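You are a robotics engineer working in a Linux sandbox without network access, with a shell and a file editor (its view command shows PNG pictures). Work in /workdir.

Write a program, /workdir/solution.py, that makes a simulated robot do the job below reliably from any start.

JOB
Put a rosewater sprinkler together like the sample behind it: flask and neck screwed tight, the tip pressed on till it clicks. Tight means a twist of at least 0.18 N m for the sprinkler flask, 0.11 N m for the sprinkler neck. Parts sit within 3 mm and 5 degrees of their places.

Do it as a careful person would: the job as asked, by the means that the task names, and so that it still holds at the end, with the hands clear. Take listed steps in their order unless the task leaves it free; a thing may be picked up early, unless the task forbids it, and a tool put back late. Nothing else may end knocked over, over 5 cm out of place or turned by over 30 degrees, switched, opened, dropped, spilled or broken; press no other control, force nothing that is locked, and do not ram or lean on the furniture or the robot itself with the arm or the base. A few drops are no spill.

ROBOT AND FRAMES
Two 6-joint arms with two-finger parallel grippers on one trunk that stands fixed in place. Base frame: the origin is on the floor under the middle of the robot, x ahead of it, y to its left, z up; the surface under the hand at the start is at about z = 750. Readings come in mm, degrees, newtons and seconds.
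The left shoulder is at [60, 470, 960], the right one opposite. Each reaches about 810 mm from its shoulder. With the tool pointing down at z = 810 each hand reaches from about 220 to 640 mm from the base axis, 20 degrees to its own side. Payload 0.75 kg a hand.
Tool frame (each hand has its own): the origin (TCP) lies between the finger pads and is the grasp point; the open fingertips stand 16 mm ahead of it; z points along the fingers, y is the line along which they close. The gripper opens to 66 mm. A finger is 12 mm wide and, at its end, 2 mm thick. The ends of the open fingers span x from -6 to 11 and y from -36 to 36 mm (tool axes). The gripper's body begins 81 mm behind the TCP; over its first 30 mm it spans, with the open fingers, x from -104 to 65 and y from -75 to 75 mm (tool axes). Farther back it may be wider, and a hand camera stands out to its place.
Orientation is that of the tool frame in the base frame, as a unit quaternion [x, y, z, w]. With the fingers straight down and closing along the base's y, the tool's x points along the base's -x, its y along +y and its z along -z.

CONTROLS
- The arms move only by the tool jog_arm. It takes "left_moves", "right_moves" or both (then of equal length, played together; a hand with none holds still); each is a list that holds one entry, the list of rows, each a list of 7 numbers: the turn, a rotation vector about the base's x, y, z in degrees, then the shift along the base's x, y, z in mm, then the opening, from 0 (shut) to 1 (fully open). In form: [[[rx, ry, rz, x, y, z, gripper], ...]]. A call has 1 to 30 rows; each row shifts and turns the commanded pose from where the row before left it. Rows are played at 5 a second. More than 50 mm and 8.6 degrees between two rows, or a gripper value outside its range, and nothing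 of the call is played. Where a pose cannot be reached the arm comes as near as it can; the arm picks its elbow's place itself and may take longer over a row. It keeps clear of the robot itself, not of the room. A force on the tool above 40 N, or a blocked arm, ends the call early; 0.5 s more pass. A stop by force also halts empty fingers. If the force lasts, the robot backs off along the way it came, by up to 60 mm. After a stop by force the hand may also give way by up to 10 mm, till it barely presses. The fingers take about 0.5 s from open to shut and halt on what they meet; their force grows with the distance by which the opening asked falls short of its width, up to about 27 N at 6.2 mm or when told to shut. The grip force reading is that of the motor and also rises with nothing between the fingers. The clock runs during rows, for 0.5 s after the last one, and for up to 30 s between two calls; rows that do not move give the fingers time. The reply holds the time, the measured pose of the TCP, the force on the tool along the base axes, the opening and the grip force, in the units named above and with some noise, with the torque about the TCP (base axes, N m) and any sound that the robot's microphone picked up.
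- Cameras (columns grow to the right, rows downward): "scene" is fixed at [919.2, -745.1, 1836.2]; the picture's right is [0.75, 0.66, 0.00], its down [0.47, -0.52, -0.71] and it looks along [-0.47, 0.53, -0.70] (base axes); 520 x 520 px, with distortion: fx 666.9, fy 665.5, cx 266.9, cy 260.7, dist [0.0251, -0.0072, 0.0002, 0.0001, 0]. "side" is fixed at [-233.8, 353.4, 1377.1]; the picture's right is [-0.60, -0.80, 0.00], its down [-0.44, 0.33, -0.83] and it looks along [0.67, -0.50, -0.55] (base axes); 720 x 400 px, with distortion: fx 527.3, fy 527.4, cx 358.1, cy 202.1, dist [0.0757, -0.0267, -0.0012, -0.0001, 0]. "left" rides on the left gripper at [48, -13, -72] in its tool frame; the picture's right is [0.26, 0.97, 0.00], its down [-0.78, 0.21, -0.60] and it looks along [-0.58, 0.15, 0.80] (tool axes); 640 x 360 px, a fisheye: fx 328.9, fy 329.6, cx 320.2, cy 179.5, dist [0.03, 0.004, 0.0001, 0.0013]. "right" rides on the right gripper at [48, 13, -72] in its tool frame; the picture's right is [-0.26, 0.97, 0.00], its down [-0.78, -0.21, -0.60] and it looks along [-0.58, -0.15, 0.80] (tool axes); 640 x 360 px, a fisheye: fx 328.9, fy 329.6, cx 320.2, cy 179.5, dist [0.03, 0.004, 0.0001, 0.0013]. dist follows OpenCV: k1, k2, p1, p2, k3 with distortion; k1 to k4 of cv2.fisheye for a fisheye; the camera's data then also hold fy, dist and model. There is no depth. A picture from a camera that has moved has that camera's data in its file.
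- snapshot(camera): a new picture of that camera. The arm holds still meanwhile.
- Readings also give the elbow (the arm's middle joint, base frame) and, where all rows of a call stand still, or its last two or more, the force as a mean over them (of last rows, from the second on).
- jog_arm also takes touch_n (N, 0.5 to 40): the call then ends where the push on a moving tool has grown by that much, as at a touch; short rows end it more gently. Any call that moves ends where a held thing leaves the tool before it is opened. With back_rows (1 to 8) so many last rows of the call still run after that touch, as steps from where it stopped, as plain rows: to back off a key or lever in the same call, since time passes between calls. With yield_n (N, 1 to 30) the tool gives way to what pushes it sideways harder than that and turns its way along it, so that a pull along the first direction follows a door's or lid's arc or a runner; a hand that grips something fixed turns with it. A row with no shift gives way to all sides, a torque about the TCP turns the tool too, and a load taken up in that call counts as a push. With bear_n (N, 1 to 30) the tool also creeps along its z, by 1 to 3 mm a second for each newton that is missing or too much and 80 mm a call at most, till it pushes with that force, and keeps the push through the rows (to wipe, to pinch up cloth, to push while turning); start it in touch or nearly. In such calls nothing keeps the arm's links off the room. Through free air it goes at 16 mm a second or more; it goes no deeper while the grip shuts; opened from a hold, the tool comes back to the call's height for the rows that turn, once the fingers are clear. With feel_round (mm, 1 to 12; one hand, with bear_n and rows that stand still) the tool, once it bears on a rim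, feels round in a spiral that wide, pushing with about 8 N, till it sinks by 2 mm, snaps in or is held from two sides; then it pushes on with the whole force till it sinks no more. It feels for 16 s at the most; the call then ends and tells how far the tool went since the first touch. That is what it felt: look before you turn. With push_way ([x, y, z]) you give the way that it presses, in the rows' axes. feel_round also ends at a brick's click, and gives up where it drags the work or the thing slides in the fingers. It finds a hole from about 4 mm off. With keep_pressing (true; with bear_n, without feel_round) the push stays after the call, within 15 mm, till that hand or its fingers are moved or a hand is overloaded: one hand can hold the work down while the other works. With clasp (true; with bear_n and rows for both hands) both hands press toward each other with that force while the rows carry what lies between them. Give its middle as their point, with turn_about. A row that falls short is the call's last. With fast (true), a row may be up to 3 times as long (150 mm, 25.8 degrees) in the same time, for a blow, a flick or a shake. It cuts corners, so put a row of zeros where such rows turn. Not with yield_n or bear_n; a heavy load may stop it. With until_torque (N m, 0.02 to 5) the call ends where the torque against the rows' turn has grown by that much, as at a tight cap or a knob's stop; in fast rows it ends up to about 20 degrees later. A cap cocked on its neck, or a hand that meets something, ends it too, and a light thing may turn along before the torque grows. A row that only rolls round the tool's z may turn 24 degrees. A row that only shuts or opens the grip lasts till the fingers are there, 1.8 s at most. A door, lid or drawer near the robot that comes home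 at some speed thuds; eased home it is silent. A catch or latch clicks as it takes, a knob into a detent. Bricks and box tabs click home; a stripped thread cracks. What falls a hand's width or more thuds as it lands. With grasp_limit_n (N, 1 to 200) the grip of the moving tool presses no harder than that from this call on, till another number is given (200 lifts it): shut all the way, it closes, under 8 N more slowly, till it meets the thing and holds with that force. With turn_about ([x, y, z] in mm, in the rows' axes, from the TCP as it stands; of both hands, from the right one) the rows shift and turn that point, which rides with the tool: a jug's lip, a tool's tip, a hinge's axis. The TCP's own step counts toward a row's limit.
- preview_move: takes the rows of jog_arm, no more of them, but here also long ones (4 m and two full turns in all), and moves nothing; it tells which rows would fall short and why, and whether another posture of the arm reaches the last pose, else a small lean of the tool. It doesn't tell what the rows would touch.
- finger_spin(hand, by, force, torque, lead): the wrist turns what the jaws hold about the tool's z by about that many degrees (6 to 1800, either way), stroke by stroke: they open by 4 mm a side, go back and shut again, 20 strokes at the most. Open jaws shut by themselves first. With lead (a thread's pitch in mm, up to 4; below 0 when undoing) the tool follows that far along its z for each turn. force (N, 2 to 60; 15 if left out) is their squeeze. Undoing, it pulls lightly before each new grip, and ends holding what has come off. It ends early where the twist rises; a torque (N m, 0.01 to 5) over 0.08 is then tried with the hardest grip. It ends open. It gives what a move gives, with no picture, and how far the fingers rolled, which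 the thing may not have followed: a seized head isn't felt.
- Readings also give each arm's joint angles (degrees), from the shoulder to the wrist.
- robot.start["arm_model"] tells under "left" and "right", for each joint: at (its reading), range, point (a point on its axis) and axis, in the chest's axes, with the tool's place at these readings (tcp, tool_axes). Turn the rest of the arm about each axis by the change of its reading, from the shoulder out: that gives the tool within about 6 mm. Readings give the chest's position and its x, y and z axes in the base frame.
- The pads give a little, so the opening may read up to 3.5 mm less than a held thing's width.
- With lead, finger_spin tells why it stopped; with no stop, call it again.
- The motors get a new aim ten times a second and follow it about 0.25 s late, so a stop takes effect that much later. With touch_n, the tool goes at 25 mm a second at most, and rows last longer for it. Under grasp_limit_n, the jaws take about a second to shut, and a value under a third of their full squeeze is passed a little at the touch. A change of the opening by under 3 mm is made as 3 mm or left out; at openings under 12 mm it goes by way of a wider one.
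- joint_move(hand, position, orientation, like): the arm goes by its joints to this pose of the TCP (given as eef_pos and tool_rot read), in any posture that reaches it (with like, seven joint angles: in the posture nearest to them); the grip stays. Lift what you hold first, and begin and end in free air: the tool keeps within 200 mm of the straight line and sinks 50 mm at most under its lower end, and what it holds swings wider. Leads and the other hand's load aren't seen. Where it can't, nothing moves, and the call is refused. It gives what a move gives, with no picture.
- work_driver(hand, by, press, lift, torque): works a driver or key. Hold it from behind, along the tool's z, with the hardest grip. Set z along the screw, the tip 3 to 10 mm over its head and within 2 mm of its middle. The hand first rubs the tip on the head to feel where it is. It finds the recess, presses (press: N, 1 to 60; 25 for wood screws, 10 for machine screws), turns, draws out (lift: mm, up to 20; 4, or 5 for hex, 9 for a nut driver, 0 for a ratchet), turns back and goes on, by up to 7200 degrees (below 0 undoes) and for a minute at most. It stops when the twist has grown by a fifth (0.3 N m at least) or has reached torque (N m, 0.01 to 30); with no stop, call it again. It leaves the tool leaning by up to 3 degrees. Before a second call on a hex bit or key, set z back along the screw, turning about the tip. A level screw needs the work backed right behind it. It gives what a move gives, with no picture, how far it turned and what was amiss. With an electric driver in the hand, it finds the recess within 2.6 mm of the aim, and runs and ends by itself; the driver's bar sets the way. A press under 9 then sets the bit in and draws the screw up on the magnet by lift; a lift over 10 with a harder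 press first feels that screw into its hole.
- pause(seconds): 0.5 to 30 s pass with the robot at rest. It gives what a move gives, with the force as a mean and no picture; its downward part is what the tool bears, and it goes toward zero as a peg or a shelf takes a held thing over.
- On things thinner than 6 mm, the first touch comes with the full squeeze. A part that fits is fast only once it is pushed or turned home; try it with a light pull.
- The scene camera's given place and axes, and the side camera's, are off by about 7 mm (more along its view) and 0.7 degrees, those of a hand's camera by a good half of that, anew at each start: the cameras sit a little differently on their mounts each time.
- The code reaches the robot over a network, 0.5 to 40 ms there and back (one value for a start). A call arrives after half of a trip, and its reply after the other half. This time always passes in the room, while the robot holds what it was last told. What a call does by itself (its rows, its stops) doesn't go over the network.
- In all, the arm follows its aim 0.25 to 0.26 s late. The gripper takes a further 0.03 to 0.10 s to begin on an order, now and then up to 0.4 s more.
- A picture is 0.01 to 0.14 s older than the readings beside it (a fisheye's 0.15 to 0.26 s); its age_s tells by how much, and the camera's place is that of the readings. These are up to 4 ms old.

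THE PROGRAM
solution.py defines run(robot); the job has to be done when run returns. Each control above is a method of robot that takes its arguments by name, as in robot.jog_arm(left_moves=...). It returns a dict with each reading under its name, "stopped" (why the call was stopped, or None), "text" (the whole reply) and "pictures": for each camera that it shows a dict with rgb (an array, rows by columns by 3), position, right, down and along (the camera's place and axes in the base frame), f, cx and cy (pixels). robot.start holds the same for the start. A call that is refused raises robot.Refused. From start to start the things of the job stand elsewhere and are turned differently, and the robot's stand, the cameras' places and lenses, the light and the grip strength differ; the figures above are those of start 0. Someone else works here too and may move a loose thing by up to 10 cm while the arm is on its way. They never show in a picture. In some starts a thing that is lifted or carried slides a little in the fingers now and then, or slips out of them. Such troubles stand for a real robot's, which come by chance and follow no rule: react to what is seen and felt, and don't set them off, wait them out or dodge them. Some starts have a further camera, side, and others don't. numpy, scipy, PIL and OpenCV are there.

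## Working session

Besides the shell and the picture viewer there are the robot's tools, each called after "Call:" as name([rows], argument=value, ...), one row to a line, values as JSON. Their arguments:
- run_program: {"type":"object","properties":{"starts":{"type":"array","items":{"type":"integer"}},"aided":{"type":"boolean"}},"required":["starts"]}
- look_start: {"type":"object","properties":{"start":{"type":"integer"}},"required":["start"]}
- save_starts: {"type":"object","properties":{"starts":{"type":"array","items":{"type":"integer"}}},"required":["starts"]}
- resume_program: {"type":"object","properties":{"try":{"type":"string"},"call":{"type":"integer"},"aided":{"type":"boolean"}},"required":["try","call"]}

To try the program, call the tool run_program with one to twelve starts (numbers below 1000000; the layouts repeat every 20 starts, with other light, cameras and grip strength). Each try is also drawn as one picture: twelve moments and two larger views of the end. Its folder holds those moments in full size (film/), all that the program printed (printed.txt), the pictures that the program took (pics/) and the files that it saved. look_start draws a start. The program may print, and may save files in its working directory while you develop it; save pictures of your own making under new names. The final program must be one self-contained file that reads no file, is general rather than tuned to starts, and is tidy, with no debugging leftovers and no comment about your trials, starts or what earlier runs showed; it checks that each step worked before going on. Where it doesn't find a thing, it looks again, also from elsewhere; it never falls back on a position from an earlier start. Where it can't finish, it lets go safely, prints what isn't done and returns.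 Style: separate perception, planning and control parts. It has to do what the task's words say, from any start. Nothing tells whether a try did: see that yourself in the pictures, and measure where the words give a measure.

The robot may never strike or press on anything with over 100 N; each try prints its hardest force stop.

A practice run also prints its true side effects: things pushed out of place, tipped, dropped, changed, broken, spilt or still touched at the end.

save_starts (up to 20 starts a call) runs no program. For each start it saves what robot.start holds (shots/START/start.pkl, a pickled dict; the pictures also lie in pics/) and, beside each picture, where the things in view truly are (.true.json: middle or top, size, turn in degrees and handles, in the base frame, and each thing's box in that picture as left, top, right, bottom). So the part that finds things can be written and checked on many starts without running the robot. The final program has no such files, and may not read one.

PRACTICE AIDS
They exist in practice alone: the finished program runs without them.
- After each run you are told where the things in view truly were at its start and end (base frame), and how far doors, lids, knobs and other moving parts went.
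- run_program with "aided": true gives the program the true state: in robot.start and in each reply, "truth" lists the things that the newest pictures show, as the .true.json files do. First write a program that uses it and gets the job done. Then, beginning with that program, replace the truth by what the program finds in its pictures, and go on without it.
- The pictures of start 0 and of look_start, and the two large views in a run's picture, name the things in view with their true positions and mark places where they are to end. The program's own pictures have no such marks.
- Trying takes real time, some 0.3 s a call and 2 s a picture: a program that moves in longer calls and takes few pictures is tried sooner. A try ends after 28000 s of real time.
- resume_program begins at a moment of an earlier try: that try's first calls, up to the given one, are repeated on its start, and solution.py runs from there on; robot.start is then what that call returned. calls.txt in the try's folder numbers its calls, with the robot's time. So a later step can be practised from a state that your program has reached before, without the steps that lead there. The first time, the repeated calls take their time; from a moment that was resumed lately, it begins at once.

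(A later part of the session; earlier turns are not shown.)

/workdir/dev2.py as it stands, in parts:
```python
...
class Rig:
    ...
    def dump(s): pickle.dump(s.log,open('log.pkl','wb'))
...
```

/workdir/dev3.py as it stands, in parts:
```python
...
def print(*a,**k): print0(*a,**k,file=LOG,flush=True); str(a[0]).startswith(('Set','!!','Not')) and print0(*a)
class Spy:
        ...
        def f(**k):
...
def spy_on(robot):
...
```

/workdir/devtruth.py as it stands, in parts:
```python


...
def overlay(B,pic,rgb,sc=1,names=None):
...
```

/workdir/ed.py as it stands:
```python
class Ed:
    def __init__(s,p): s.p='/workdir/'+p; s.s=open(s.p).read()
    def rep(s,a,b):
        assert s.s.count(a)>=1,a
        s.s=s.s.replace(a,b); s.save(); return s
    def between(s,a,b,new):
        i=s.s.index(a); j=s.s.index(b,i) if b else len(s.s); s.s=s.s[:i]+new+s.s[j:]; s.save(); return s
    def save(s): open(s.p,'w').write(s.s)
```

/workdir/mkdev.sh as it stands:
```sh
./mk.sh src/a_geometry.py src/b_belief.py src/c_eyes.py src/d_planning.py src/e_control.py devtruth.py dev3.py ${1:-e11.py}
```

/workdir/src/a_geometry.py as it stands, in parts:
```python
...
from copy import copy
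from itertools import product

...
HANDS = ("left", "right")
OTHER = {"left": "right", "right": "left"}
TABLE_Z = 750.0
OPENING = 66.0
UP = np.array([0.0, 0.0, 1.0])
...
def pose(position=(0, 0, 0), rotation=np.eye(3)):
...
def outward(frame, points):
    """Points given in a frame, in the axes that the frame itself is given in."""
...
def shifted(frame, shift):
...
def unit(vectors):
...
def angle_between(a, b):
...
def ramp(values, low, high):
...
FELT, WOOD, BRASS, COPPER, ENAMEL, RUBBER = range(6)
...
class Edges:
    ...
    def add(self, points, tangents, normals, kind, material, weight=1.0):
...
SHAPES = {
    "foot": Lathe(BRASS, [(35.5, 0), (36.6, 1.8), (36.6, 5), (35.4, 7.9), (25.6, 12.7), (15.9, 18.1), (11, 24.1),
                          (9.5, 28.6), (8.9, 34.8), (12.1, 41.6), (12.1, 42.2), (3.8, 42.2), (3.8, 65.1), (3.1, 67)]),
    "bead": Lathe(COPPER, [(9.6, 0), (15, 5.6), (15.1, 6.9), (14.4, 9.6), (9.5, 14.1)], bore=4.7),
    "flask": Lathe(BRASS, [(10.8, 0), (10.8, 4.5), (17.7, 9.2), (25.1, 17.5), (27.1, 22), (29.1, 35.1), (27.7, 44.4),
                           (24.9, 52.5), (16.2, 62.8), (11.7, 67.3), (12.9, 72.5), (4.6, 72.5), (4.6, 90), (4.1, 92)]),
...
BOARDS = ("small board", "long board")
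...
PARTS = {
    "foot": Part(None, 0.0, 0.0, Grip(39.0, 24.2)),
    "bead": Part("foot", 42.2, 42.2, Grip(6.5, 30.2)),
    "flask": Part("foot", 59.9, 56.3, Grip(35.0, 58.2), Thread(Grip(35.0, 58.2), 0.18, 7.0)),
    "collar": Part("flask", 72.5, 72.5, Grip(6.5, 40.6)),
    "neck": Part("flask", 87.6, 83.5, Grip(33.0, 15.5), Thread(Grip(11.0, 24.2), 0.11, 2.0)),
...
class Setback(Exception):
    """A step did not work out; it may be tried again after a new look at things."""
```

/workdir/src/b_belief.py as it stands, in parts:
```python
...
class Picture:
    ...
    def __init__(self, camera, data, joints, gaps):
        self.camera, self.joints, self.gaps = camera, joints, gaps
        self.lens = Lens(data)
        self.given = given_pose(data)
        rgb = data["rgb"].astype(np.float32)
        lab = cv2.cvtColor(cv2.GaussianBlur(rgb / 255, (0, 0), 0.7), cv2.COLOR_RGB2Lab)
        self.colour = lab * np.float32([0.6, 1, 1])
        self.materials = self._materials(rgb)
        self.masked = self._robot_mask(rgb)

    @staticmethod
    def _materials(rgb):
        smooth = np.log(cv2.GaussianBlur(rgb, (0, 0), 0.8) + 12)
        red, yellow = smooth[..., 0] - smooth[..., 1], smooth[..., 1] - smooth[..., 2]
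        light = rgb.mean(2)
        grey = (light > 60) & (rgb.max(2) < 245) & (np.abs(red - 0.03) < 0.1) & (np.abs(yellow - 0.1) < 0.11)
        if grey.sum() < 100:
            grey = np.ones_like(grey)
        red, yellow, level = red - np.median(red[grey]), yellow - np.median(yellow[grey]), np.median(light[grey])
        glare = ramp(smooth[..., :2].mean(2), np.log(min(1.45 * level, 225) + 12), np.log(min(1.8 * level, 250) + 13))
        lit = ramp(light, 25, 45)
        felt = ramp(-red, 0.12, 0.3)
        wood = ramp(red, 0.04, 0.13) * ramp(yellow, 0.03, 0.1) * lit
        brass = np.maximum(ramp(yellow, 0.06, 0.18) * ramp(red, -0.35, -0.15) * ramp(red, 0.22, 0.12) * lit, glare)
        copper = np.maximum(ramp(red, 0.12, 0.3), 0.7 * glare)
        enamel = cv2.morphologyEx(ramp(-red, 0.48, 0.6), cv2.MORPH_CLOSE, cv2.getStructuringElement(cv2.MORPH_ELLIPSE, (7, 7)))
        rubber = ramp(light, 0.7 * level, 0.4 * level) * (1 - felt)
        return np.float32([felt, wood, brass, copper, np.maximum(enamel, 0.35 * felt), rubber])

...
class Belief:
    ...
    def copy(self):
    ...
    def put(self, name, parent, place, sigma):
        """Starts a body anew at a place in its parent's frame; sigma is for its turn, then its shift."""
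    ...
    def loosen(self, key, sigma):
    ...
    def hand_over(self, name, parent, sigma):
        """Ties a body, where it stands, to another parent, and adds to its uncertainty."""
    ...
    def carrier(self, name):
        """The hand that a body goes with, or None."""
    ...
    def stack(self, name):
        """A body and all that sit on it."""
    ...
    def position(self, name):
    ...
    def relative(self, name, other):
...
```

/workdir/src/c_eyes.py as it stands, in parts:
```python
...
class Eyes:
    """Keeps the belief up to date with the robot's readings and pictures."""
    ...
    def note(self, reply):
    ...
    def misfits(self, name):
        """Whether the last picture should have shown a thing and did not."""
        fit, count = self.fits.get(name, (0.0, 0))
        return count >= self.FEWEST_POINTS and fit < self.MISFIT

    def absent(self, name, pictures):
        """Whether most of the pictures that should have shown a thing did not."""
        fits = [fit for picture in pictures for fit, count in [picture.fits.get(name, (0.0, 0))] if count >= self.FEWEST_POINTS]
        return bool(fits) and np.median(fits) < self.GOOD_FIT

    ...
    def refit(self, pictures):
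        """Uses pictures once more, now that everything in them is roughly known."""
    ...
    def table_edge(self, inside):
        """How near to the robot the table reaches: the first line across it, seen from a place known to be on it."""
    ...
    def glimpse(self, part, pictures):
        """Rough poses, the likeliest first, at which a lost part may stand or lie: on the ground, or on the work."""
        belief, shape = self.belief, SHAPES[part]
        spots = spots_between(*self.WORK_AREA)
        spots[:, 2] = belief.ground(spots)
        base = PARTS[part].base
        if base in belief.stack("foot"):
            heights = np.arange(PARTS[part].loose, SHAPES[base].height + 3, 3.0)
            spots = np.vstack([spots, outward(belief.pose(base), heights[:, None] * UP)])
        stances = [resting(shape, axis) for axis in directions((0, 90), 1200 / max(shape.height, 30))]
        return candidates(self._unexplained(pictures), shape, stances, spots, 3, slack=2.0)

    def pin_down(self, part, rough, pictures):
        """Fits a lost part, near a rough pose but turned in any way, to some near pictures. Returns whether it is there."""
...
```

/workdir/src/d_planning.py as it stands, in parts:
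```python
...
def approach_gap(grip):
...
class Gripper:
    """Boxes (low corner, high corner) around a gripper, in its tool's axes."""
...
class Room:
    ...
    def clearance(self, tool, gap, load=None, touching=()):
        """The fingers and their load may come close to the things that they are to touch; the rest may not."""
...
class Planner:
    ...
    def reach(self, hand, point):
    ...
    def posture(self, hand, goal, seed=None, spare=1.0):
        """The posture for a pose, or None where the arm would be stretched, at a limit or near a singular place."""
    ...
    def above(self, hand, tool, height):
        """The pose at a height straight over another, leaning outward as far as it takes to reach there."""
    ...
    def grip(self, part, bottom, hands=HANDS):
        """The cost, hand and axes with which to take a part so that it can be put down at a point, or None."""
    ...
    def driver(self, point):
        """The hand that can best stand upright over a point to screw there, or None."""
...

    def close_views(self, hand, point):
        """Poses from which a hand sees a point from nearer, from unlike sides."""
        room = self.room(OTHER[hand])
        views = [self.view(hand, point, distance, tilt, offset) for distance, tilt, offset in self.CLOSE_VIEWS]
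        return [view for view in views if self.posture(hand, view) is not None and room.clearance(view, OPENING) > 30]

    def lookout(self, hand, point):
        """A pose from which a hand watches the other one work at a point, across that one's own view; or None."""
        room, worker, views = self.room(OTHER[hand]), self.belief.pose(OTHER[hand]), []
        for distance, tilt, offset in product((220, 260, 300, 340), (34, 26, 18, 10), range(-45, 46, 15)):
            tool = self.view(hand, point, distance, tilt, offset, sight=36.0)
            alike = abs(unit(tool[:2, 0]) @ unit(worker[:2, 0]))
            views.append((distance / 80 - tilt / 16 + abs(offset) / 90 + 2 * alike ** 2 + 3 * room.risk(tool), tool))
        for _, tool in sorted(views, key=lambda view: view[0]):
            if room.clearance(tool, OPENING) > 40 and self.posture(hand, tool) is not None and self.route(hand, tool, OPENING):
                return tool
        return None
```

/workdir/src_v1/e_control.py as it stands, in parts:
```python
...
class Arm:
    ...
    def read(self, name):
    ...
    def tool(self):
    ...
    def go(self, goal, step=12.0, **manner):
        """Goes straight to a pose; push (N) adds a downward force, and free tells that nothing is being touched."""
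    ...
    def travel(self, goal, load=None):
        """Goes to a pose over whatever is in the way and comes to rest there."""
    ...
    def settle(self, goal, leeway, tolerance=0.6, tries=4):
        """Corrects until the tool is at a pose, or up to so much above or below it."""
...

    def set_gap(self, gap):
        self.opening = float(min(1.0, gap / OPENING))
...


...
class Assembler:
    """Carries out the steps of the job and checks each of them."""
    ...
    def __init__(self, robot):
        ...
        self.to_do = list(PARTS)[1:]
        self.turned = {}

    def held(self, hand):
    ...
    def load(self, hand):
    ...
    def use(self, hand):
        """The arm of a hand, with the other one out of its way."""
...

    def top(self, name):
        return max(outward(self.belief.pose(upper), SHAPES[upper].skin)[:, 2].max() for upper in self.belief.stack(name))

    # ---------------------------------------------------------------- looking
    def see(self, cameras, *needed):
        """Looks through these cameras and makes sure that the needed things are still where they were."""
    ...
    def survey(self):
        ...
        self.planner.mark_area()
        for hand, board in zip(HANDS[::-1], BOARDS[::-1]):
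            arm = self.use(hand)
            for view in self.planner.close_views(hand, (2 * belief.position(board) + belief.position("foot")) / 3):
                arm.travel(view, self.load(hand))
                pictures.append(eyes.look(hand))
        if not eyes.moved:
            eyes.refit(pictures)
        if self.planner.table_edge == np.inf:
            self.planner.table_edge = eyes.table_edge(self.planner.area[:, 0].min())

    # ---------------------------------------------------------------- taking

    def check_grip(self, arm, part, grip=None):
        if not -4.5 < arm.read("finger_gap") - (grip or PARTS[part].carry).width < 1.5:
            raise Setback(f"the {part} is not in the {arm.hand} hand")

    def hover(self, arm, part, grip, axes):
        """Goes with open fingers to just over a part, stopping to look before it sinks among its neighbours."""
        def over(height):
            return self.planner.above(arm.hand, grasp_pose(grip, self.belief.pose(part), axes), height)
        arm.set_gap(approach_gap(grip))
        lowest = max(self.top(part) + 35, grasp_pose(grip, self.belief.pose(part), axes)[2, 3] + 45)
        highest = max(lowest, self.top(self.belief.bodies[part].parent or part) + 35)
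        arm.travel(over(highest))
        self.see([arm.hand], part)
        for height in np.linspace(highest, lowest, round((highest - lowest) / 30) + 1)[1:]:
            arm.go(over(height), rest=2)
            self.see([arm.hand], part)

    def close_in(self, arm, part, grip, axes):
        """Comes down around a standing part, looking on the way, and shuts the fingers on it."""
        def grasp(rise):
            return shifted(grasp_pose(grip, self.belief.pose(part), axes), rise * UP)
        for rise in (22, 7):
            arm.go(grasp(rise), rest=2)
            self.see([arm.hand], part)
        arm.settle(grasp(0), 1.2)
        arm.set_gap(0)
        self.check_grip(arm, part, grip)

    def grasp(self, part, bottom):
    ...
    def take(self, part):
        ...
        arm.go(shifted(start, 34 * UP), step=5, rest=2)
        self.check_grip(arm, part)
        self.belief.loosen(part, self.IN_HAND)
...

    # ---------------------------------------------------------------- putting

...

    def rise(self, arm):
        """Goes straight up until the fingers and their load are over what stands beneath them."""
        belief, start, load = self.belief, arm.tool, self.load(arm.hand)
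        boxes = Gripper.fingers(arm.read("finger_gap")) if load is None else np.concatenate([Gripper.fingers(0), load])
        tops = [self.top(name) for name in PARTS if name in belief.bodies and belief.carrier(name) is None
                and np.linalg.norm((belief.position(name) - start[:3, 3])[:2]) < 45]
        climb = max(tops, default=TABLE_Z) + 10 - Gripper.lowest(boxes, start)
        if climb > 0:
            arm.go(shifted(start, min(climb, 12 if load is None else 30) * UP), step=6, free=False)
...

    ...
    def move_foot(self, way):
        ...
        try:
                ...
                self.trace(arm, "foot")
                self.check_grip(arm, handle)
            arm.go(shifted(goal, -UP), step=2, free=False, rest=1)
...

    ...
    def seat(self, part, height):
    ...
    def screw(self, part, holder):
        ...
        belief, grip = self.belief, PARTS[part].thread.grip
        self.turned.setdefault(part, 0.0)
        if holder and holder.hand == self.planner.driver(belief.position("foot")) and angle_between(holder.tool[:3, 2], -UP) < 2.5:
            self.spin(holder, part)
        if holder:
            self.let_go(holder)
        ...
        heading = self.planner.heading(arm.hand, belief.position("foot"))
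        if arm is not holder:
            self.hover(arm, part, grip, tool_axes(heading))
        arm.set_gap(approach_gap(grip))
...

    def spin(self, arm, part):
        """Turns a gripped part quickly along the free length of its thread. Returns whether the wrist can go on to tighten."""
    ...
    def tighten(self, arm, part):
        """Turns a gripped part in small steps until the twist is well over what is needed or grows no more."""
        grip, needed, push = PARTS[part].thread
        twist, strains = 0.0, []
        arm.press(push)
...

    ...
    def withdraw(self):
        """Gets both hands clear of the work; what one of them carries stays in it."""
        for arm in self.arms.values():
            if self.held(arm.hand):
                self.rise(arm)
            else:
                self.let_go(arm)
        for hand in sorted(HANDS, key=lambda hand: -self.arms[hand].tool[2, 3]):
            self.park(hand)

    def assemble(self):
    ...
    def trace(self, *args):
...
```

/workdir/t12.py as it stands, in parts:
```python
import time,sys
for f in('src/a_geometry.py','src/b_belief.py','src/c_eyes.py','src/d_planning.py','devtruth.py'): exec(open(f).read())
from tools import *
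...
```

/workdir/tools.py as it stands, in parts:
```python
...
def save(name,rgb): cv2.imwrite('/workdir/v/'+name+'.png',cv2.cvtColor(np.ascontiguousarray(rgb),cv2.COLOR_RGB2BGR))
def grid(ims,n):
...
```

```bash
cd /workdir && export OMP_NUM_THREADS=1 && python - <<'EOF'
from ed import Ed
e=Ed('src/d_planning.py')
e.between('''    def close_views(''','''    def lookout(''','''    def close_views(self, hand, point, nearer=0):
        """Poses from which a hand sees a point from unlike sides; by so much nearer than usual where there is room."""
        room, views = self.room(OTHER[hand]), []
        for distance, tilt, offset in self.CLOSE_VIEWS:
            tools = (self.view(hand, point, distance - less, tilt, offset) for less in range(nearer, -1, -25))
            views += islice((tool for tool in tools if self.posture(hand, tool) is not None and room.clearance(tool, OPENING) > 30), 1)
        return views

''')
e=Ed('src/a_geometry.py'); e.rep("from itertools import product","from itertools import islice, product")
e=Ed('src/c_eyes.py')
e.rep('''        belief, shape = self.belief, SHAPES[part]
        skin, step''','''        belief, shape = self.belief, SHAPES[part]
        belief.bodies.pop(part, None)
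        skin, step''')
e=Ed('src/e_control.py')
e.rep('''    def top(self, name):
        return max(outward(self.belief.pose(upper), SHAPES[upper].skin)[:, 2].max() for upper in self.belief.stack(name))
''','''    def top(self, point, radius):
        """The height of the highest thing that stands so near to a point."""
        points = np.vstack([[*point[:2], TABLE_Z], *self.planner.room().points.values()])
        return points[np.linalg.norm((points - point)[:, :2], axis=1) < radius, 2].max()
''')
e.between('''        for hand, board in zip(HANDS[::-1], BOARDS[::-1]):''','''    # ---------------------------------------------------------------- putting''','''        for hand, board in zip(HANDS[::-1], BOARDS[::-1]):
            pictures += self.look_closer(hand, (2 * belief.position(board) + belief.position("foot")) / 3)
        for part in self.to_do:
            if not belief.carrier(part) and eyes.absent(part, pictures):
                belief.bodies.pop(part, None)
        if not eyes.moved:
            eyes.refit(pictures)
        if self.planner.table_edge == np.inf:
            self.planner.table_edge = eyes.table_edge(self.planner.area[:, 0].min())
        for part in self.to_do:
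            if part not in belief.bodies:
                self.find(part, pictures)

    def look_closer(self, hand, point, nearer=0):
        arm, pictures = self.use(hand), []
        for view in self.planner.close_views(hand, point, nearer):
            arm.travel(view, self.load(hand))
            pictures.append(self.eyes.look(hand))
        return pictures

    def find(self, part, pictures):
        """Looks for a lost part in the pictures of a survey, then from near by at the places where it seems to be."""
        belief = self.belief
        for rough in self.eyes.glimpse(part, pictures):
            belief.put(part, None, rough, self.eyes.ASTRAY)
            middle = outward(rough, SHAPES[part].height / 2 * UP)
            near = self.look_closer(min(HANDS, key=lambda hand: self.planner.reach(hand, middle)), middle, nearer=75)
            if self.eyes.pin_down(part, rough, near):
                self.trace(self.arms["left"], part, "FOUND", belief.pose(part)[:3, 2:].T)
                place = belief.relative(part, PARTS[part].base)
                if np.linalg.norm(place[:2, 3]) < 4 and abs(place[2, 3] - PARTS[part].loose) < 3:
                    self.seat(part, PARTS[part].loose)
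                return
        raise Setback(f"the {part} is not found")

    # ---------------------------------------------------------------- taking

    def check_hold(self, arm, part):
        if not arm.holds_something():
            raise Setback(f"the {part} is no longer in the {arm.hand} hand")

    def hover(self, arm, part, grip, axes):
        """Goes with open fingers to just over a part, stopping to look before it sinks among its neighbours."""
        def over(height):
            return self.planner.above(arm.hand, self.planner.grasp(grip, part, axes), height)
        arm.set_gap(approach_gap(grip))
        grasp = self.planner.grasp(grip, part, axes)[:3, 3]
        lowest = max(self.top(grasp, 35) + 35, grasp[2] + 45)
        highest = max(lowest, self.top(grasp, 130) + 35)
        arm.travel(over(highest))
        self.see([arm.hand], part)
        for height in np.linspace(highest, lowest, round((highest - lowest) / 30) + 1)[1:]:
            arm.go(over(height), rest=2)
            self.see([arm.hand], part)

    def close_in(self, arm, part, grip, axes):
        """Comes down around a part, looking on the way, and shuts the fingers on it."""
        for rise in (22, 7):
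            arm.go(shifted(self.planner.grasp(grip, part, axes), rise * UP), rest=2)
            self.see([arm.hand], part)
        arm.settle(self.planner.grasp(grip, part, axes), 1.2)
        arm.set_gap(0)
        if not -4.5 < arm.read("finger_gap") - grip.width < 1.5:
            raise Setback(f"the {arm.hand} hand has no proper grip on the {part}")

    def grasp(self, part, bottom):
        """Shuts a free hand on a part in a way that lets it bring the part to a point. Returns the arm."""
        choice = self.planner.grip(part, bottom, [hand for hand in HANDS if not self.held(hand)])
        if choice is None:
            raise Setback(f"no grip for the {part} is in reach")
        _, hand, axes = choice
        arm = self.use(hand)
        self.hover(arm, part, PARTS[part].carry, axes)
        self.close_in(arm, part, PARTS[part].carry, axes)
        return arm

    def take(self, part):
        belief = self.belief
        arm = self.grasp(part, outward(belief.pose(PARTS[part].base), PARTS[part].loose * UP))
        sigma = self.IN_HAND if belief.bodies[part].parent else np.multiply(self.IN_HAND, 2.5)
        belief.hand_over(part, arm.hand, sigma)
        self.turned[part] = 0.0
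        self.see([arm.hand])
        start = arm.tool
        arm.go(shifted(start, 20 * UP), step=3, free=False)
        arm.go(shifted(start, 34 * UP), step=5, rest=2)
        self.check_hold(arm, part)
        belief.loosen(part, sigma)
        self.see([arm.hand], part)

''')
e.between('''        tops = [self.top(name) for name in PARTS''','''        if climb > 0:''','''        climb = self.top(start[:3, 3], 45) + 10 - Gripper.lowest(boxes, start)
''')
e.rep("belief, start, load = self.belief, arm.tool, self.load(arm.hand)","start, load = arm.tool, self.load(arm.hand)")
e.rep("self.check_grip(arm, handle)","self.check_hold(arm, handle)").rep("self.check_grip(arm, part, grip)","self.check_hold(arm, part)").rep("self.check_grip(arm, part)","self.check_hold(arm, part)")
e.rep("        grip, needed, push = PARTS[part].thread\n","        _, needed, push = PARTS[part].thread\n")
e.rep('''    def set_gap(self''','''    def holds_something(self):
        return self.opening == 0 and self.read("finger_gap") > 5

    def set_gap(self''')
e.rep('''        self.turned.setdefault(part, 0.0)
        if holder and holder.hand == self.planner.driver(belief.position("foot")) and angle_between(holder.tool[:3, 2], -UP) < 2.5:
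            self.spin(holder, part)
''','''        in_place = holder and holder.hand == self.planner.driver(belief.position("foot")) and angle_between(holder.tool[:3, 2], -UP) < 2.5
        if in_place:
            self.spin(holder, part)
''')
e.rep("        if arm is not holder:\n","        if not in_place:\n")
e.rep("        self.turned = {}\n","        self.turned = dict.fromkeys(PARTS, 0.0)\n")
e.rep('''        for arm in self.arms.values():
            if self.held(arm.hand):
                self.rise(arm)
''','''        for arm in self.arms.values():
            if not arm.holds_something():
                self.belief.bodies.pop(self.held(arm.hand), None)
            if self.held(arm.hand):
                self.rise(arm)
''')
EOF
cat > e15.py <<'EOF'
import random
def run(robot):
    """drop test: drops parts on purpose to practise the recovery"""
    R=spy_on(robot); A=R.A=Assembler(R); t=time.time(); rng=np.random.default_rng(int(abs(robot.start['left_eef_pos'][0])*10)); B=A.belief
    rec=[]; look1=Eyes.look
    def look(s,c):
        p=look1(s,c); p.rgb=R.rgb; return p
    Eyes.look=look
    def slim(p): q=copy(p); q.colour=q.materials=q.masked=None; return vars(q)
    g0=Eyes.glimpse; p0=Eyes.pin_down
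    def state(s): return {k:v for k,v in vars(s.belief.copy()).items() if k not in('chains','bodies')},{n:(b.parent,b.place) for n,b in s.belief.bodies.items()}
    def keep(pics): return [dict(camera=p.camera,joints=p.joints,gaps=p.gaps,rgb=p.rgb) for p in pics]
    def glimpse(s,part,pics):
        t=time.time(); st=state(s); r=g0(s,part,pics); rec.append(('glimpse',part,st,keep(pics),R.T[part])); print('  glimpse',part,[(f[:3,3].round(),f[:3,2].round(1)) for f in r],'T',R.T[part]['centre'],R.T[part]['tilt'],'%.0fs'%(time.time()-t)); return r
    def pin(s,part,rough,pics):
        t=time.time(); st=state(s); r=p0(s,part,rough,pics); rec.append(('pin',part,st,keep(pics),R.T[part],rough)); print('  pin',part,r,r and (outward(B.pose(part),SHAPES[part].height/2*UP),angle_between(B.pose(part)[:3,2],UP)),'T',R.T[part]['centre'],R.T[part]['tilt'],'%.0fs'%(time.time()-t)); return r
    Eyes.glimpse=glimpse; Eyes.pin_down=pin
    dropped=set(); take0=Assembler.take
    def take(s,part):
        take0(s,part)
        if part not in dropped and part in DROP:
            dropped.add(part); arm=s.arms[B.carrier(part)]; d=(B.position('foot')-B.position(part))*[1,1,0]
            arm.go(shifted(arm.tool,rng.uniform(5,25)*UP)); arm.go(shifted(arm.tool,unit(d)*rng.uniform(0,25)+[*rng.normal(0,4,2),0]),rest=1)
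            arm.set_gap(66); arm.set_gap(66); print('!! dropped',part); raise Setback('dropped')
    Assembler.take=take
    try: A.MOST_SETBACKS=9; A.assemble(); print('!! left:',A.to_do,'%.0fs'%(time.time()-t))
    except Exception: print('!!',traceback.format_exc())
    finally: pickle.dump(R.log,open('log.pkl','wb')); pickle.dump(rec,open('rec.pkl','wb'))
DROP=list(PARTS)
EOF
./mkdev.sh e15.py; sed -i 's/glob.glob(f.runs\/\*_start{s}\/log.pkl.)\[0\]/sorted(glob.glob(f"runs\/*_start{s}\/log.pkl"))[0]/' t12.py; (python t12.py /tmp/s1.pkl 100 101 102 103 104 105 106 107 108 109 & python t12.py /tmp/s2.pkl 110 111 112 113 114 115 116 117 118 119; wait)
```

```text
100 set() set() 2.0
110 set() set() 5.6
101 set() set() 2.6
111 set() set() 3.1
102 set() set() 9.5
112 set() set() 3.2
103 set() set() 7.1
113 {'small board'} set() 8.7
104 set() set() 6.3
114 set() set() 4.4
105 set() set() 9.8
115 set() set() 7.0
106 set() set() 4.3
116 set() set() 9.0
107 set() set() 3.8
108 set() set() 3.3
117 set() set() 3.1
118 set() set() 5.2
109 set() set() 3.5
119 set() set() 10.9
```

```bash
cd /workdir && export OMP_NUM_THREADS=1 && cat > t17.py <<'EOF'
import time,sys
for f in('src/a_geometry.py','src/b_belief.py','src/c_eyes.py','src/d_planning.py','devtruth.py'): exec(open(f).read())
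from tools import *
class Fake:
    def snapshot(s,camera): return s.r
ims=[]
for s in map(int,sys.argv[1:]):
    S,L=pickle.load(open(sorted(glob.glob(f'runs/*_start{s}/log.pkl'))[0],'rb')); F=Fake(); F.start=S; E=Eyes(F); B=E.belief
    for n,k,r in L:
        if n!='snapshot': E.note(r); continue
        if k['camera']=='scene': continue
        F.r=r; p=E.look(k['camera']); print(k['camera'],' '.join('%s:%.2f/%d'%(k[:4],*v) for k,v in E.fits.items() if v[1]>10),E.moved,E.missing); ims.append(overlay(B,p,r['pictures'][k['camera']]['rgb']))
save('a',grid(ims[:6],3))
EOF
python t17.py 113
```

```text
left fing:0.65/154 smal:0.43/91 coll:0.24/33 flas:0.40/74 foot:0.33/95 samp:0.31/171 set() {'long board'}
left smal:0.41/53 coll:0.12/35 flas:0.39/65 foot:0.34/100 samp:0.37/19 fing:0.60/154 set() {'long board'}
left smal:0.41/111 coll:0.14/38 flas:0.36/88 foot:0.30/59 samp:0.24/162 fing:0.62/154 set() {'long board'}
left smal:0.54/106 coll:0.31/39 flas:0.36/80 foot:0.26/86 samp:0.34/13 fing:0.58/154 long:0.35/76 neck:0.43/31 bead:0.56/18 tip:0.36/21 set() set()
right smal:0.37/28 coll:0.04/14 foot:0.32/74 long:0.35/88 neck:0.33/68 bead:0.62/21 fing:0.54/151 set() set()
right smal:0.37/56 coll:0.08/27 flas:0.28/60 foot:0.33/84 long:0.37/119 neck:0.39/70 bead:0.57/27 tip:0.27/28 fing:0.59/151 {'small board'} set()
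right smal:0.31/65 coll:0.08/25 flas:0.25/58 foot:0.29/86 samp:0.22/126 long:0.46/97 neck:0.33/32 bead:0.50/35 tip:0.27/42 fing:0.51/151 {'small board'} set()
right smal:0.32/39 coll:0.13/16 flas:0.19/22 foot:0.28/49 long:0.37/131 neck:0.37/76 bead:0.62/31 tip:0.32/32 fing:0.59/151 {'small board'} set()
```

View /workdir/v/a.png

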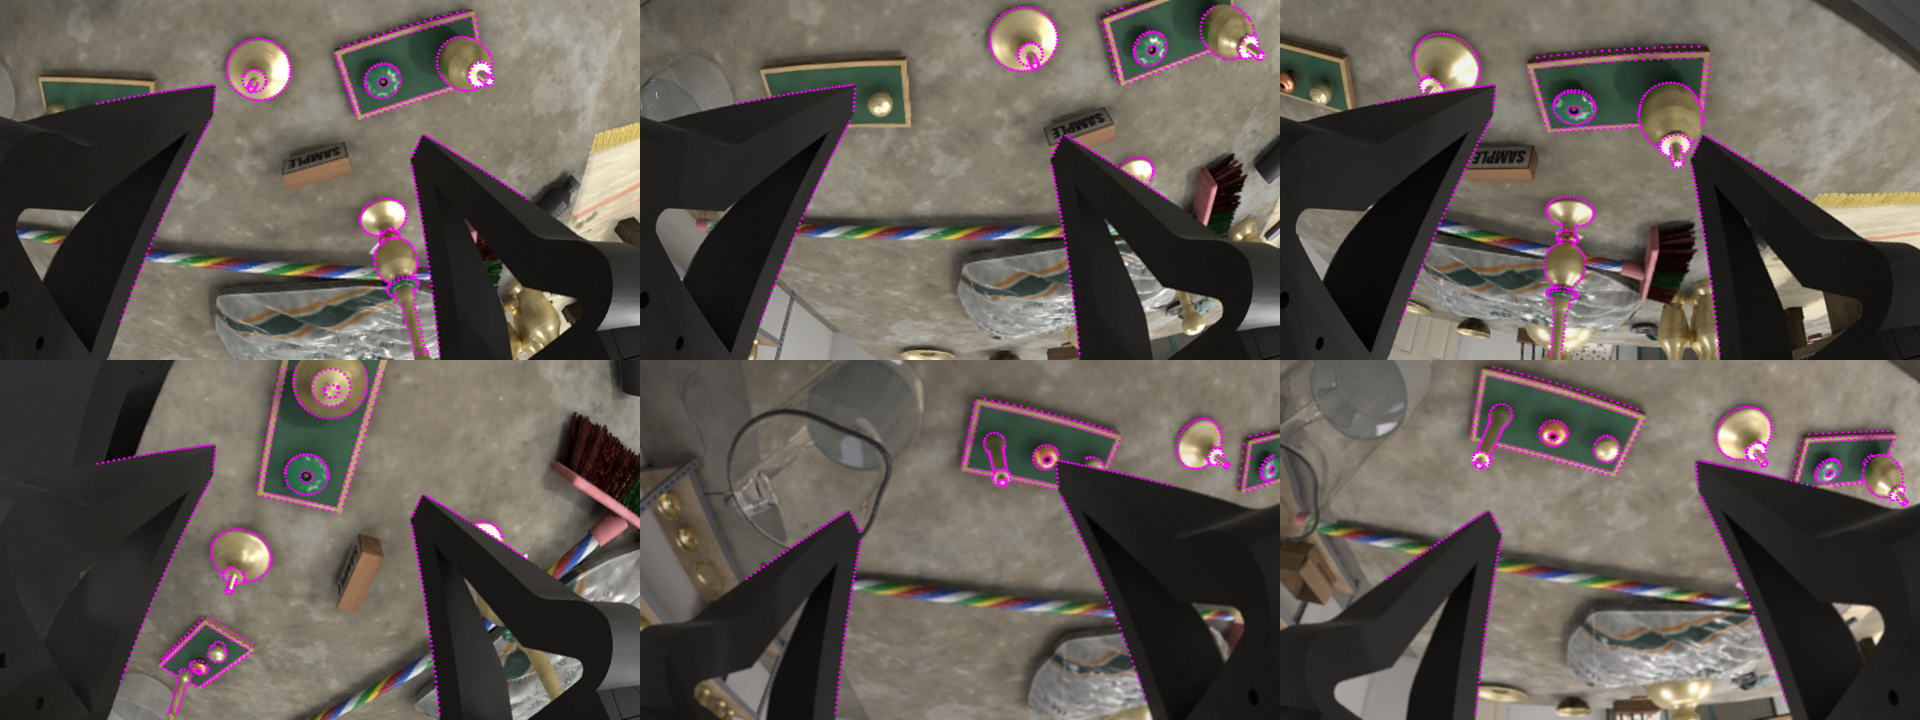

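```bash
cd /workdir && export OMP_NUM_THREADS=1 && python - <<'EOF'
from ed import Ed
e=Ed('src/b_belief.py')
e.rep('''        self.colour = lab * np.float32([0.6, 1, 1])
        self.materials = self._materials(rgb)
''','''        self.materials = self._materials(rgb)
        self.colour = np.dstack([lab * np.float32([0.6, 1, 1]), 20 * ramp(self.materials[ENAMEL], 0.35, 1)])
''')
e.rep("ramp(-red, 0.48, 0.6)","ramp(-red, 0.38, 0.68)")
e=Ed('src/c_eyes.py')
e.rep('''        """Whether most of the pictures that should have shown a thing did not."""''','''        """Whether some pictures should have shown a thing and none of them did."""''')
e.rep("np.median(fits) < self.GOOD_FIT","max(fits) < self.GOOD_FIT")
EOF
cat > t17.py <<'EOF'
import time,sys
for f in('src/a_geometry.py','src/b_belief.py','src/c_eyes.py','src/d_planning.py','devtruth.py'): exec(open(f).read())
from tools import *
class Fake:
    def snapshot(s,camera): return s.r
for s in map(int,sys.argv[1:]):
    S,L=pickle.load(open(sorted(glob.glob(f'runs/*_start{s}/log.pkl'))[0],'rb')); F=Fake(); F.start=S; E=Eyes(F); B=E.belief; pics=[]
    for n,k,r in L:
        if n!='snapshot': E.note(r); continue
        if k['camera']=='scene': continue
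        F.r=r; pics.append(E.look(k['camera']))
    print(s,E.moved,' | '.join(n[:4]+' '+' '.join('%.2f'%p.fits[n][0] for p in pics if p.fits.get(n,(0,0))[1]>=25) for n in('collar','tip')),flush=True)
EOF
(python t17.py 100 101 102 103 104 105 106 107 108 109 & python t17.py 110 111 112 113 114 115 116 117 118 119; wait)
```

```text
100 set() coll 0.30 0.33 0.35 0.41 0.21 | tip 0.33 0.33 0.38 0.33 0.40
110 set() coll 0.31 0.31 0.36 0.41 0.30 0.23 0.28 | tip 0.39 0.31 0.31 0.30 0.30
101 set() coll 0.32 0.32 0.36 0.43 0.06 | tip 0.29 0.36 0.28 0.30
111 set() coll 0.30 0.31 0.41 0.46 0.29 | tip 0.39 0.30 0.29 0.38
102 {'small board'} coll 0.32 0.30 0.40 0.41 0.08 | tip 0.40 0.41 0.32 0.36 0.27 0.36
112 set() coll 0.30 0.39 0.32 0.26 0.28 | tip 0.37 0.33 0.37 0.27 0.33
103 set() coll 0.37 0.31 0.31 0.44 0.31 0.30 0.22 0.31 | tip 0.35 0.40 0.18 0.35 0.32 0.32
113 set() coll 0.31 0.18 0.29 0.45 0.14 0.12 | tip 0.26 0.27 0.33
104 set() coll 0.38 0.37 0.40 0.47 0.11 0.28 | tip 0.33 0.38 0.29 0.40
114 set() coll 0.39 0.42 0.44 0.32 0.36 | tip 0.39 0.44 0.33 0.30 0.30 0.42
105 set() coll 0.40 0.30 0.35 0.41 0.20 0.33 | tip 0.40 0.43 0.34 0.32 0.35 0.44
115 set() coll 0.30 0.27 0.32 0.42 0.19 0.25 0.36 | tip 0.35 0.37 0.38 0.30 0.33
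106 set() coll 0.31 0.30 0.35 0.40 0.26 0.30 | tip 0.28 0.38 0.44 0.38 0.46
116 set() coll 0.20 0.16 0.25 0.35 0.18 | tip 0.35 0.31 0.28 0.33
107 set() coll 0.36 0.31 0.40 0.34 0.33 0.34 | tip 0.43 0.39 0.26 0.25 0.33
108 set() coll 0.33 0.36 0.39 0.47 | tip 0.43 0.39 0.38 0.34 0.40
117 set() coll 0.34 0.33 0.35 0.41 0.31 | tip 0.38 0.23 0.38 0.35 0.39
118 set() coll 0.34 0.30 0.35 0.43 0.10 | tip 0.37 0.37 0.35 0.38 0.43 0.31 0.46
109 set() coll 0.30 0.26 0.31 0.46 0.11 | tip 0.32 0.31 0.40
119 set() coll 0.31 0.24 0.33 0.42 0.10 | tip 0.37 0.35 0.30 0.35
```

```bash
cd /workdir && export OMP_NUM_THREADS=1 && python - <<'EOF'
from ed import Ed
e=Ed('src/c_eyes.py')
e.rep('''should have shown a thing and did not."""
        fit, count = self.fits.get(name, (0.0, 0))
        return count >= self.FEWEST_POINTS and''','''should have shown a thing and did not. The collar's glints blur it from afar."""
        fit, count = self.fits.get(name, (0.0, 0))
        return count >= self.FEWEST_POINTS * (2 if name == "collar" else 1) and''')
EOF
./mkdev.sh e15.py
```

```text
(no output)
```

Call:
run_program(starts=[5,9,10,11], aided=true)

```text
start 5: the program ran to its end; ended at 1161 s after 442 calls; force stops 0; side effects: none; picture: runs/033_start5/film.png
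truly, at the start (base frame, mm): sprinkler foot middle [413.0, -7.0, 783.0], turned 55.0 degrees; copper bead middle [452.0, -173.0, 777.0], turned 100.0 degrees; green petal collar middle [454.0, 113.0, 775.0], turned 87.0 degrees; sprinkler flask middle [458.0, 203.0, 808.0], turned 87.0 degrees; sprinkler neck middle [462.0, -232.0, 811.0], turned 100.0 degrees; pierced sprinkler tip middle [442.0, -114.0, 776.0], turned 100.0 degrees; long peg board middle [452.0, -173.0, 764.0], turned -80.0 degrees; water jug middle [400.0, -450.0, 855.0], turned -70.0 degrees; small peg board middle [456.0, 158.0, 764.0], turned -93.0 degrees; sample sign middle [548.0, 106.0, 769.0], turned -83.0 degrees; sample sprinkler middle [652.0, 87.0, 879.0], turned 67.0 degrees
truly, at the end (base frame, mm): sprinkler foot middle [336.0, -38.0, 783.0], turned 61.0 degrees; copper bead middle [337.0, -37.0, 799.0], turned -114.0 degrees; green petal collar middle [453.0, 114.0, 775.0], turned 88.0 degrees; sprinkler flask middle [708.0, 159.0, 781.0], turned -95.0 degrees; sprinkler neck middle [462.0, -232.0, 811.0], turned 100.0 degrees; pierced sprinkler tip middle [442.0, -113.0, 776.0], turned 100.0 degrees; small peg board middle [454.0, 159.0, 764.0], turned -92.0 degrees; sample sign middle [548.0, 106.0, 769.0], turned -83.0 degrees; water jug middle [400.0, -450.0, 855.0], turned -70.0 degrees; sample sprinkler middle [652.0, 87.0, 879.0], turned 67.0 degrees; long peg board middle [452.0, -173.0, 764.0], turned -80.0 degrees; white paper wrapper middle [721.0, 172.0, 751.0], its own corners [[725.0, 147.0, 750.0], [744.0, 183.0, 750.0], [717.0, 197.0, 750.0], [699.0, 162.0, 750.0]], 100% lying open; lid middle [571.0, 493.0, 772.0], turned 58.0 degrees; black oil bottle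 middle [613.0, 466.0, 772.0], turned 58.0 degrees; red and green broom middle [766.0, -121.0, 774.0], turned 16.0 degrees
!! dropped bead
Setback: dropped.
!! dropped flask
Setback: dropped.
Setback: the left arm was stopped: stopped in row 9 (left hand): the held thing left the tool; the commanded pose is now the measured one.
Setback: no grip for the flask is in reach.
Setback: no grip for the flask is in reach.
Setback: no grip for the flask is in reach.
Setback: no grip for the flask is in reach.
Setback: no grip for the flask is in reach.
Setback: no grip for the flask is in reach.
!! left: ['flask', 'collar', 'neck', 'tip'] 588s

start 9: the program ran to its end; ended at 937 s after 340 calls; force stops 0; side effects: none; picture: runs/033_start9/film.png
truly, at the start (base frame, mm): sprinkler foot middle [402.0, 141.0, 783.0], turned 70.0 degrees; copper bead middle [401.0, -61.0, 777.0], turned 81.0 degrees; green petal collar middle [391.0, 270.0, 775.0], turned 92.0 degrees; sprinkler flask middle [389.0, 360.0, 808.0], turned 92.0 degrees; sprinkler neck middle [391.0, -120.0, 811.0], turned 81.0 degrees; pierced sprinkler tip middle [410.0, -1.0, 776.0], turned 81.0 degrees; long peg board middle [401.0, -61.0, 764.0], turned -99.0 degrees; water jug middle [350.0, -300.0, 855.0], turned -70.0 degrees; sample sprinkler middle [573.0, 327.0, 879.0], turned 113.0 degrees; small peg board middle [390.0, 315.0, 764.0], turned -88.0 degrees; sample sign middle [526.0, 193.0, 769.0], turned -104.0 degrees; red and green broom middle [715.0, 29.0, 774.0], turned 16.0 degrees; white paper wrapper middle [671.0, 322.0, 751.0], its own corners [[675.0, 297.0, 750.0], [694.0, 333.0, 750.0], [667.0, 347.0, 750.0], [649.0, 312.0, 750.0]], 100% lying open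; black oil bottle middle [563.0, 616.0, 772.0], turned 58.0 degrees; lid middle [521.0, 643.0, 772.0], turned 58.0 degrees
truly, at the end (base frame, mm): sprinkler foot middle [304.0, 75.0, 783.0], turned 76.0 degrees; copper bead middle [390.0, -51.0, 775.0], turned 69.0 degrees; green petal collar middle [391.0, 270.0, 775.0], turned 92.0 degrees; sprinkler flask middle [389.0, 360.0, 808.0], turned 92.0 degrees; sprinkler neck middle [391.0, -120.0, 811.0], turned 81.0 degrees; pierced sprinkler tip middle [409.0, -1.0, 776.0], turned 81.0 degrees; small peg board middle [390.0, 315.0, 764.0], turned -88.0 degrees; water jug middle [349.0, -300.0, 855.0], turned -67.0 degrees; sample sprinkler middle [573.0, 327.0, 879.0], turned 113.0 degrees; sample sign middle [526.0, 193.0, 769.0], turned -104.0 degrees; long peg board middle [400.0, -60.0, 764.0], turned -99.0 degrees; white paper wrapper middle [671.0, 322.0, 751.0], its own corners [[675.0, 297.0, 750.0], [694.0, 333.0, 750.0], [667.0, 347.0, 750.0], [649.0, 312.0, 750.0]], 100% lying open; lid middle [521.0, 643.0, 772.0], turned 58.0 degrees; red and green broom middle [715.0, 29.0, 774.0], turned 16.0 degrees; black oil bottle middle [563.0, 616.0, 772.0], turned 58.0 degrees
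!! dropped bead
Setback: dropped.
Setback: no grip for the bead is in reach.
Setback: no grip for the bead is in reach.
Setback: no grip for the bead is in reach.
Setback: no grip for the bead is in reach.
Setback: no grip for the bead is in reach.
Setback: no grip for the bead is in reach.
Setback: no grip for the bead is in reach.
Setback: no grip for the bead is in reach.
!! left: ['bead', 'flask', 'collar', 'neck', 'tip'] 453s

start 10: the program ran to its end; ended at 628 s after 271 calls; force stops 0; side effects: sp bulb on the floor; picture: runs/033_start10/film.png
truly, at the start (base frame, mm): sprinkler foot middle [452.0, 0.0, 783.0], turned 108.0 degrees; copper bead middle [398.0, -214.0, 777.0], turned 104.0 degrees; green petal collar middle [387.0, 123.0, 775.0], turned 106.0 degrees; sprinkler flask middle [362.0, 209.0, 808.0], turned 106.0 degrees; sprinkler neck middle [413.0, -272.0, 811.0], turned 104.0 degrees; pierced sprinkler tip middle [383.0, -156.0, 776.0], turned 104.0 degrees; small peg board middle [375.0, 166.0, 764.0], turned -74.0 degrees; sample sprinkler middle [539.0, 208.0, 879.0], turned 57.0 degrees; long peg board middle [398.0, -214.0, 764.0], turned -76.0 degrees; water jug middle [400.0, -450.0, 855.0], turned -70.0 degrees; sample sign middle [608.0, -13.0, 769.0], turned -78.0 degrees
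truly, at the end (base frame, mm): sprinkler foot middle [335.0, -36.0, 783.0], turned 97.0 degrees; copper bead middle [335.0, -36.0, 799.0], turned 40.0 degrees; green petal collar middle [387.0, 123.0, 775.0], turned 106.0 degrees; sprinkler flask middle [286.0, 214.0, 26.0], turned -59.0 degrees; sprinkler neck middle [413.0, -272.0, 811.0], turned 104.0 degrees; pierced sprinkler tip middle [383.0, -156.0, 776.0], turned 104.0 degrees; small peg board middle [375.0, 166.0, 764.0], turned -74.0 degrees; sample sprinkler middle [539.0, 208.0, 879.0], turned 57.0 degrees; water jug middle [400.0, -450.0, 855.0], turned -70.0 degrees; long peg board middle [398.0, -214.0, 764.0], turned -76.0 degrees; sample sign middle [608.0, -13.0, 769.0], turned -78.0 degrees; lid middle [571.0, 493.0, 772.0], turned 58.0 degrees; black oil bottle middle [614.0, 466.0, 772.0], turned 58.0 degrees; white paper wrapper middle [721.0, 172.0, 751.0], its own corners [[725.0, 147.0, 750.0], [744.0, 182.0, 750.0], [717.0, 197.0, 750.0], [699.0, 161.0, 750.0]], 100% lying open
ool; the commanded pose is now the measured one.
!! dropped bead
Setback: dropped.
!! dropped flask
Setback: dropped.
!! Traceback (most recent call last):
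  File "solution.py", line 1950, in run
    try: A.MOST_SETBACKS=9; A.assemble(); print('!! left:',A.to_do,'%.0fs'%(time.time()-t))
                            ~~~~~~~~~~^^
  File "solution.py", line 1857, in assemble
    self.survey()
    ~~~~~~~~~~~^^
  File "solution.py", line 1921, in g
    def g(s,*a): print('==',nm,*[getattr(x,'hand',x) for x in a],'#%d'%(len(R.log)-1)); return f(s,*a)
                                                                                               ~^^^^^^
  File "solution.py", line 1551, in survey
    self.find(part, pictures)
    ~~~~~~~~~^^^^^^^^^^^^^^^^
  File "solution.py", line 1567, in find
    if self.eyes.pin_down(part, rough, near):
       ~~~~~~~~~~~~~~~~~~^^^^^^^^^^^^^^^^^^^
  File "solution.py", line 1940, in pin
    t=time.time(); st=state(s); r=p0(s,part,rough,pics); rec.append(('pin',part,st,keep(pics),R.T[part],rough)); print('  pin',part,r,r and (outward(B.pose(part),SHAPES[part].height/2*UP),angle_between(B.pose(part)[:3,2],UP)),'T',R.T[part]['centre'],R.T[part]['tilt'],'%.0fs'%(time.time()-t)); return r
                                  ~~^^^^^^^^^^^^^^^^^^^
  File "solution.py", line 991, in pin_down
    trials = [self._trial(part, frame, pictures) for frame in candidates(self._unexplained(pictures), shape, stances, spots, 6, slack=1.0)]
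                                                              ~~~~~~~~~~^^^^^^^^^^^^^^^^^^^^^^^^^^^^^^^^^^^^^^^^^^^^^^^^^^^^^^^^^^^^^^^^^^
  File "solution.py", line 778, in candidates
    filled, shown = np.array([picture.material_at(camera, hearts, shape.material) for picture, camera in views]).mean(3).swapaxes(0, 1)
                    ~~~~~~~~~~~~~~~~~~~~~~~~~~~~~~~~~~~~~~~~~~~~~~~~~~~~~~~~~~~~~~~~~~~~~~~~~~~~~~~~~~~~~~~~~~~~~~~~~^^^
    rcount = _count_reduce_items(arr, axis, keepdims=keepdims, where=where)
    items *= arr.shape[mu.normalize_axis_index(ax, arr.ndim)]
                       ~~~~~~~~~~~~~~~~~~~~~~~^^^^^^^^^^^^^^
numpy.exceptions.AxisError: axis 3 is out of bounds for array of dimension 1

start 11: the program ran to its end; ended at 858 s after 316 calls; force stops 0; side effects: none; picture: runs/033_start11/film.png
truly, at the start (base frame, mm): sprinkler foot middle [465.0, 100.0, 783.0], turned 82.0 degrees; copper bead middle [422.0, -73.0, 777.0], turned 76.0 degrees; green petal collar middle [411.0, 231.0, 775.0], turned 99.0 degrees; sprinkler flask middle [397.0, 320.0, 808.0], turned 99.0 degrees; sprinkler neck middle [408.0, -131.0, 811.0], turned 76.0 degrees; pierced sprinkler tip middle [436.0, -14.0, 776.0], turned 76.0 degrees; small peg board middle [404.0, 276.0, 764.0], turned -81.0 degrees; sample sign middle [526.0, 301.0, 769.0], turned -53.0 degrees; water jug middle [450.0, -300.0, 855.0], turned -70.0 degrees; long peg board middle [422.0, -73.0, 764.0], turned -104.0 degrees; sample sprinkler middle [735.0, 232.0, 879.0], turned 127.0 degrees; white paper wrapper middle [771.0, 322.0, 751.0], its own corners [[775.0, 297.0, 750.0], [794.0, 332.0, 750.0], [767.0, 347.0, 750.0], [749.0, 311.0, 750.0]], 100% lying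 open; red and green broom middle [815.0, 29.0, 774.0], turned 16.0 degrees
truly, at the end (base frame, mm): sprinkler foot middle [367.0, 84.0, 783.0], turned 134.0 degrees; copper bead middle [419.0, -59.0, 775.0], turned 65.0 degrees; green petal collar middle [411.0, 231.0, 775.0], turned 99.0 degrees; sprinkler flask middle [397.0, 320.0, 808.0], turned 99.0 degrees; sprinkler neck middle [408.0, -131.0, 811.0], turned 76.0 degrees; pierced sprinkler tip middle [436.0, -14.0, 776.0], turned 76.0 degrees; small peg board middle [404.0, 276.0, 764.0], turned -81.0 degrees; sample sign middle [526.0, 301.0, 769.0], turned -53.0 degrees; water jug middle [450.0, -300.0, 855.0], turned -70.0 degrees; long peg board middle [422.0, -73.0, 764.0], turned -104.0 degrees; sample sprinkler middle [735.0, 232.0, 879.0], turned 127.0 degrees
!! dropped bead
Setback: dropped.
Setback: no grip for the bead is in reach.
Setback: no grip for the bead is in reach.
Setback: no grip for the bead is in reach.
Setback: no grip for the bead is in reach.
Setback: no grip for the bead is in reach.
Setback: no grip for the bead is in reach.
Setback: no grip for the bead is in reach.
Setback: no grip for the bead is in reach.
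!! left: ['bead', 'flask', 'collar', 'neck', 'tip'] 390s
```

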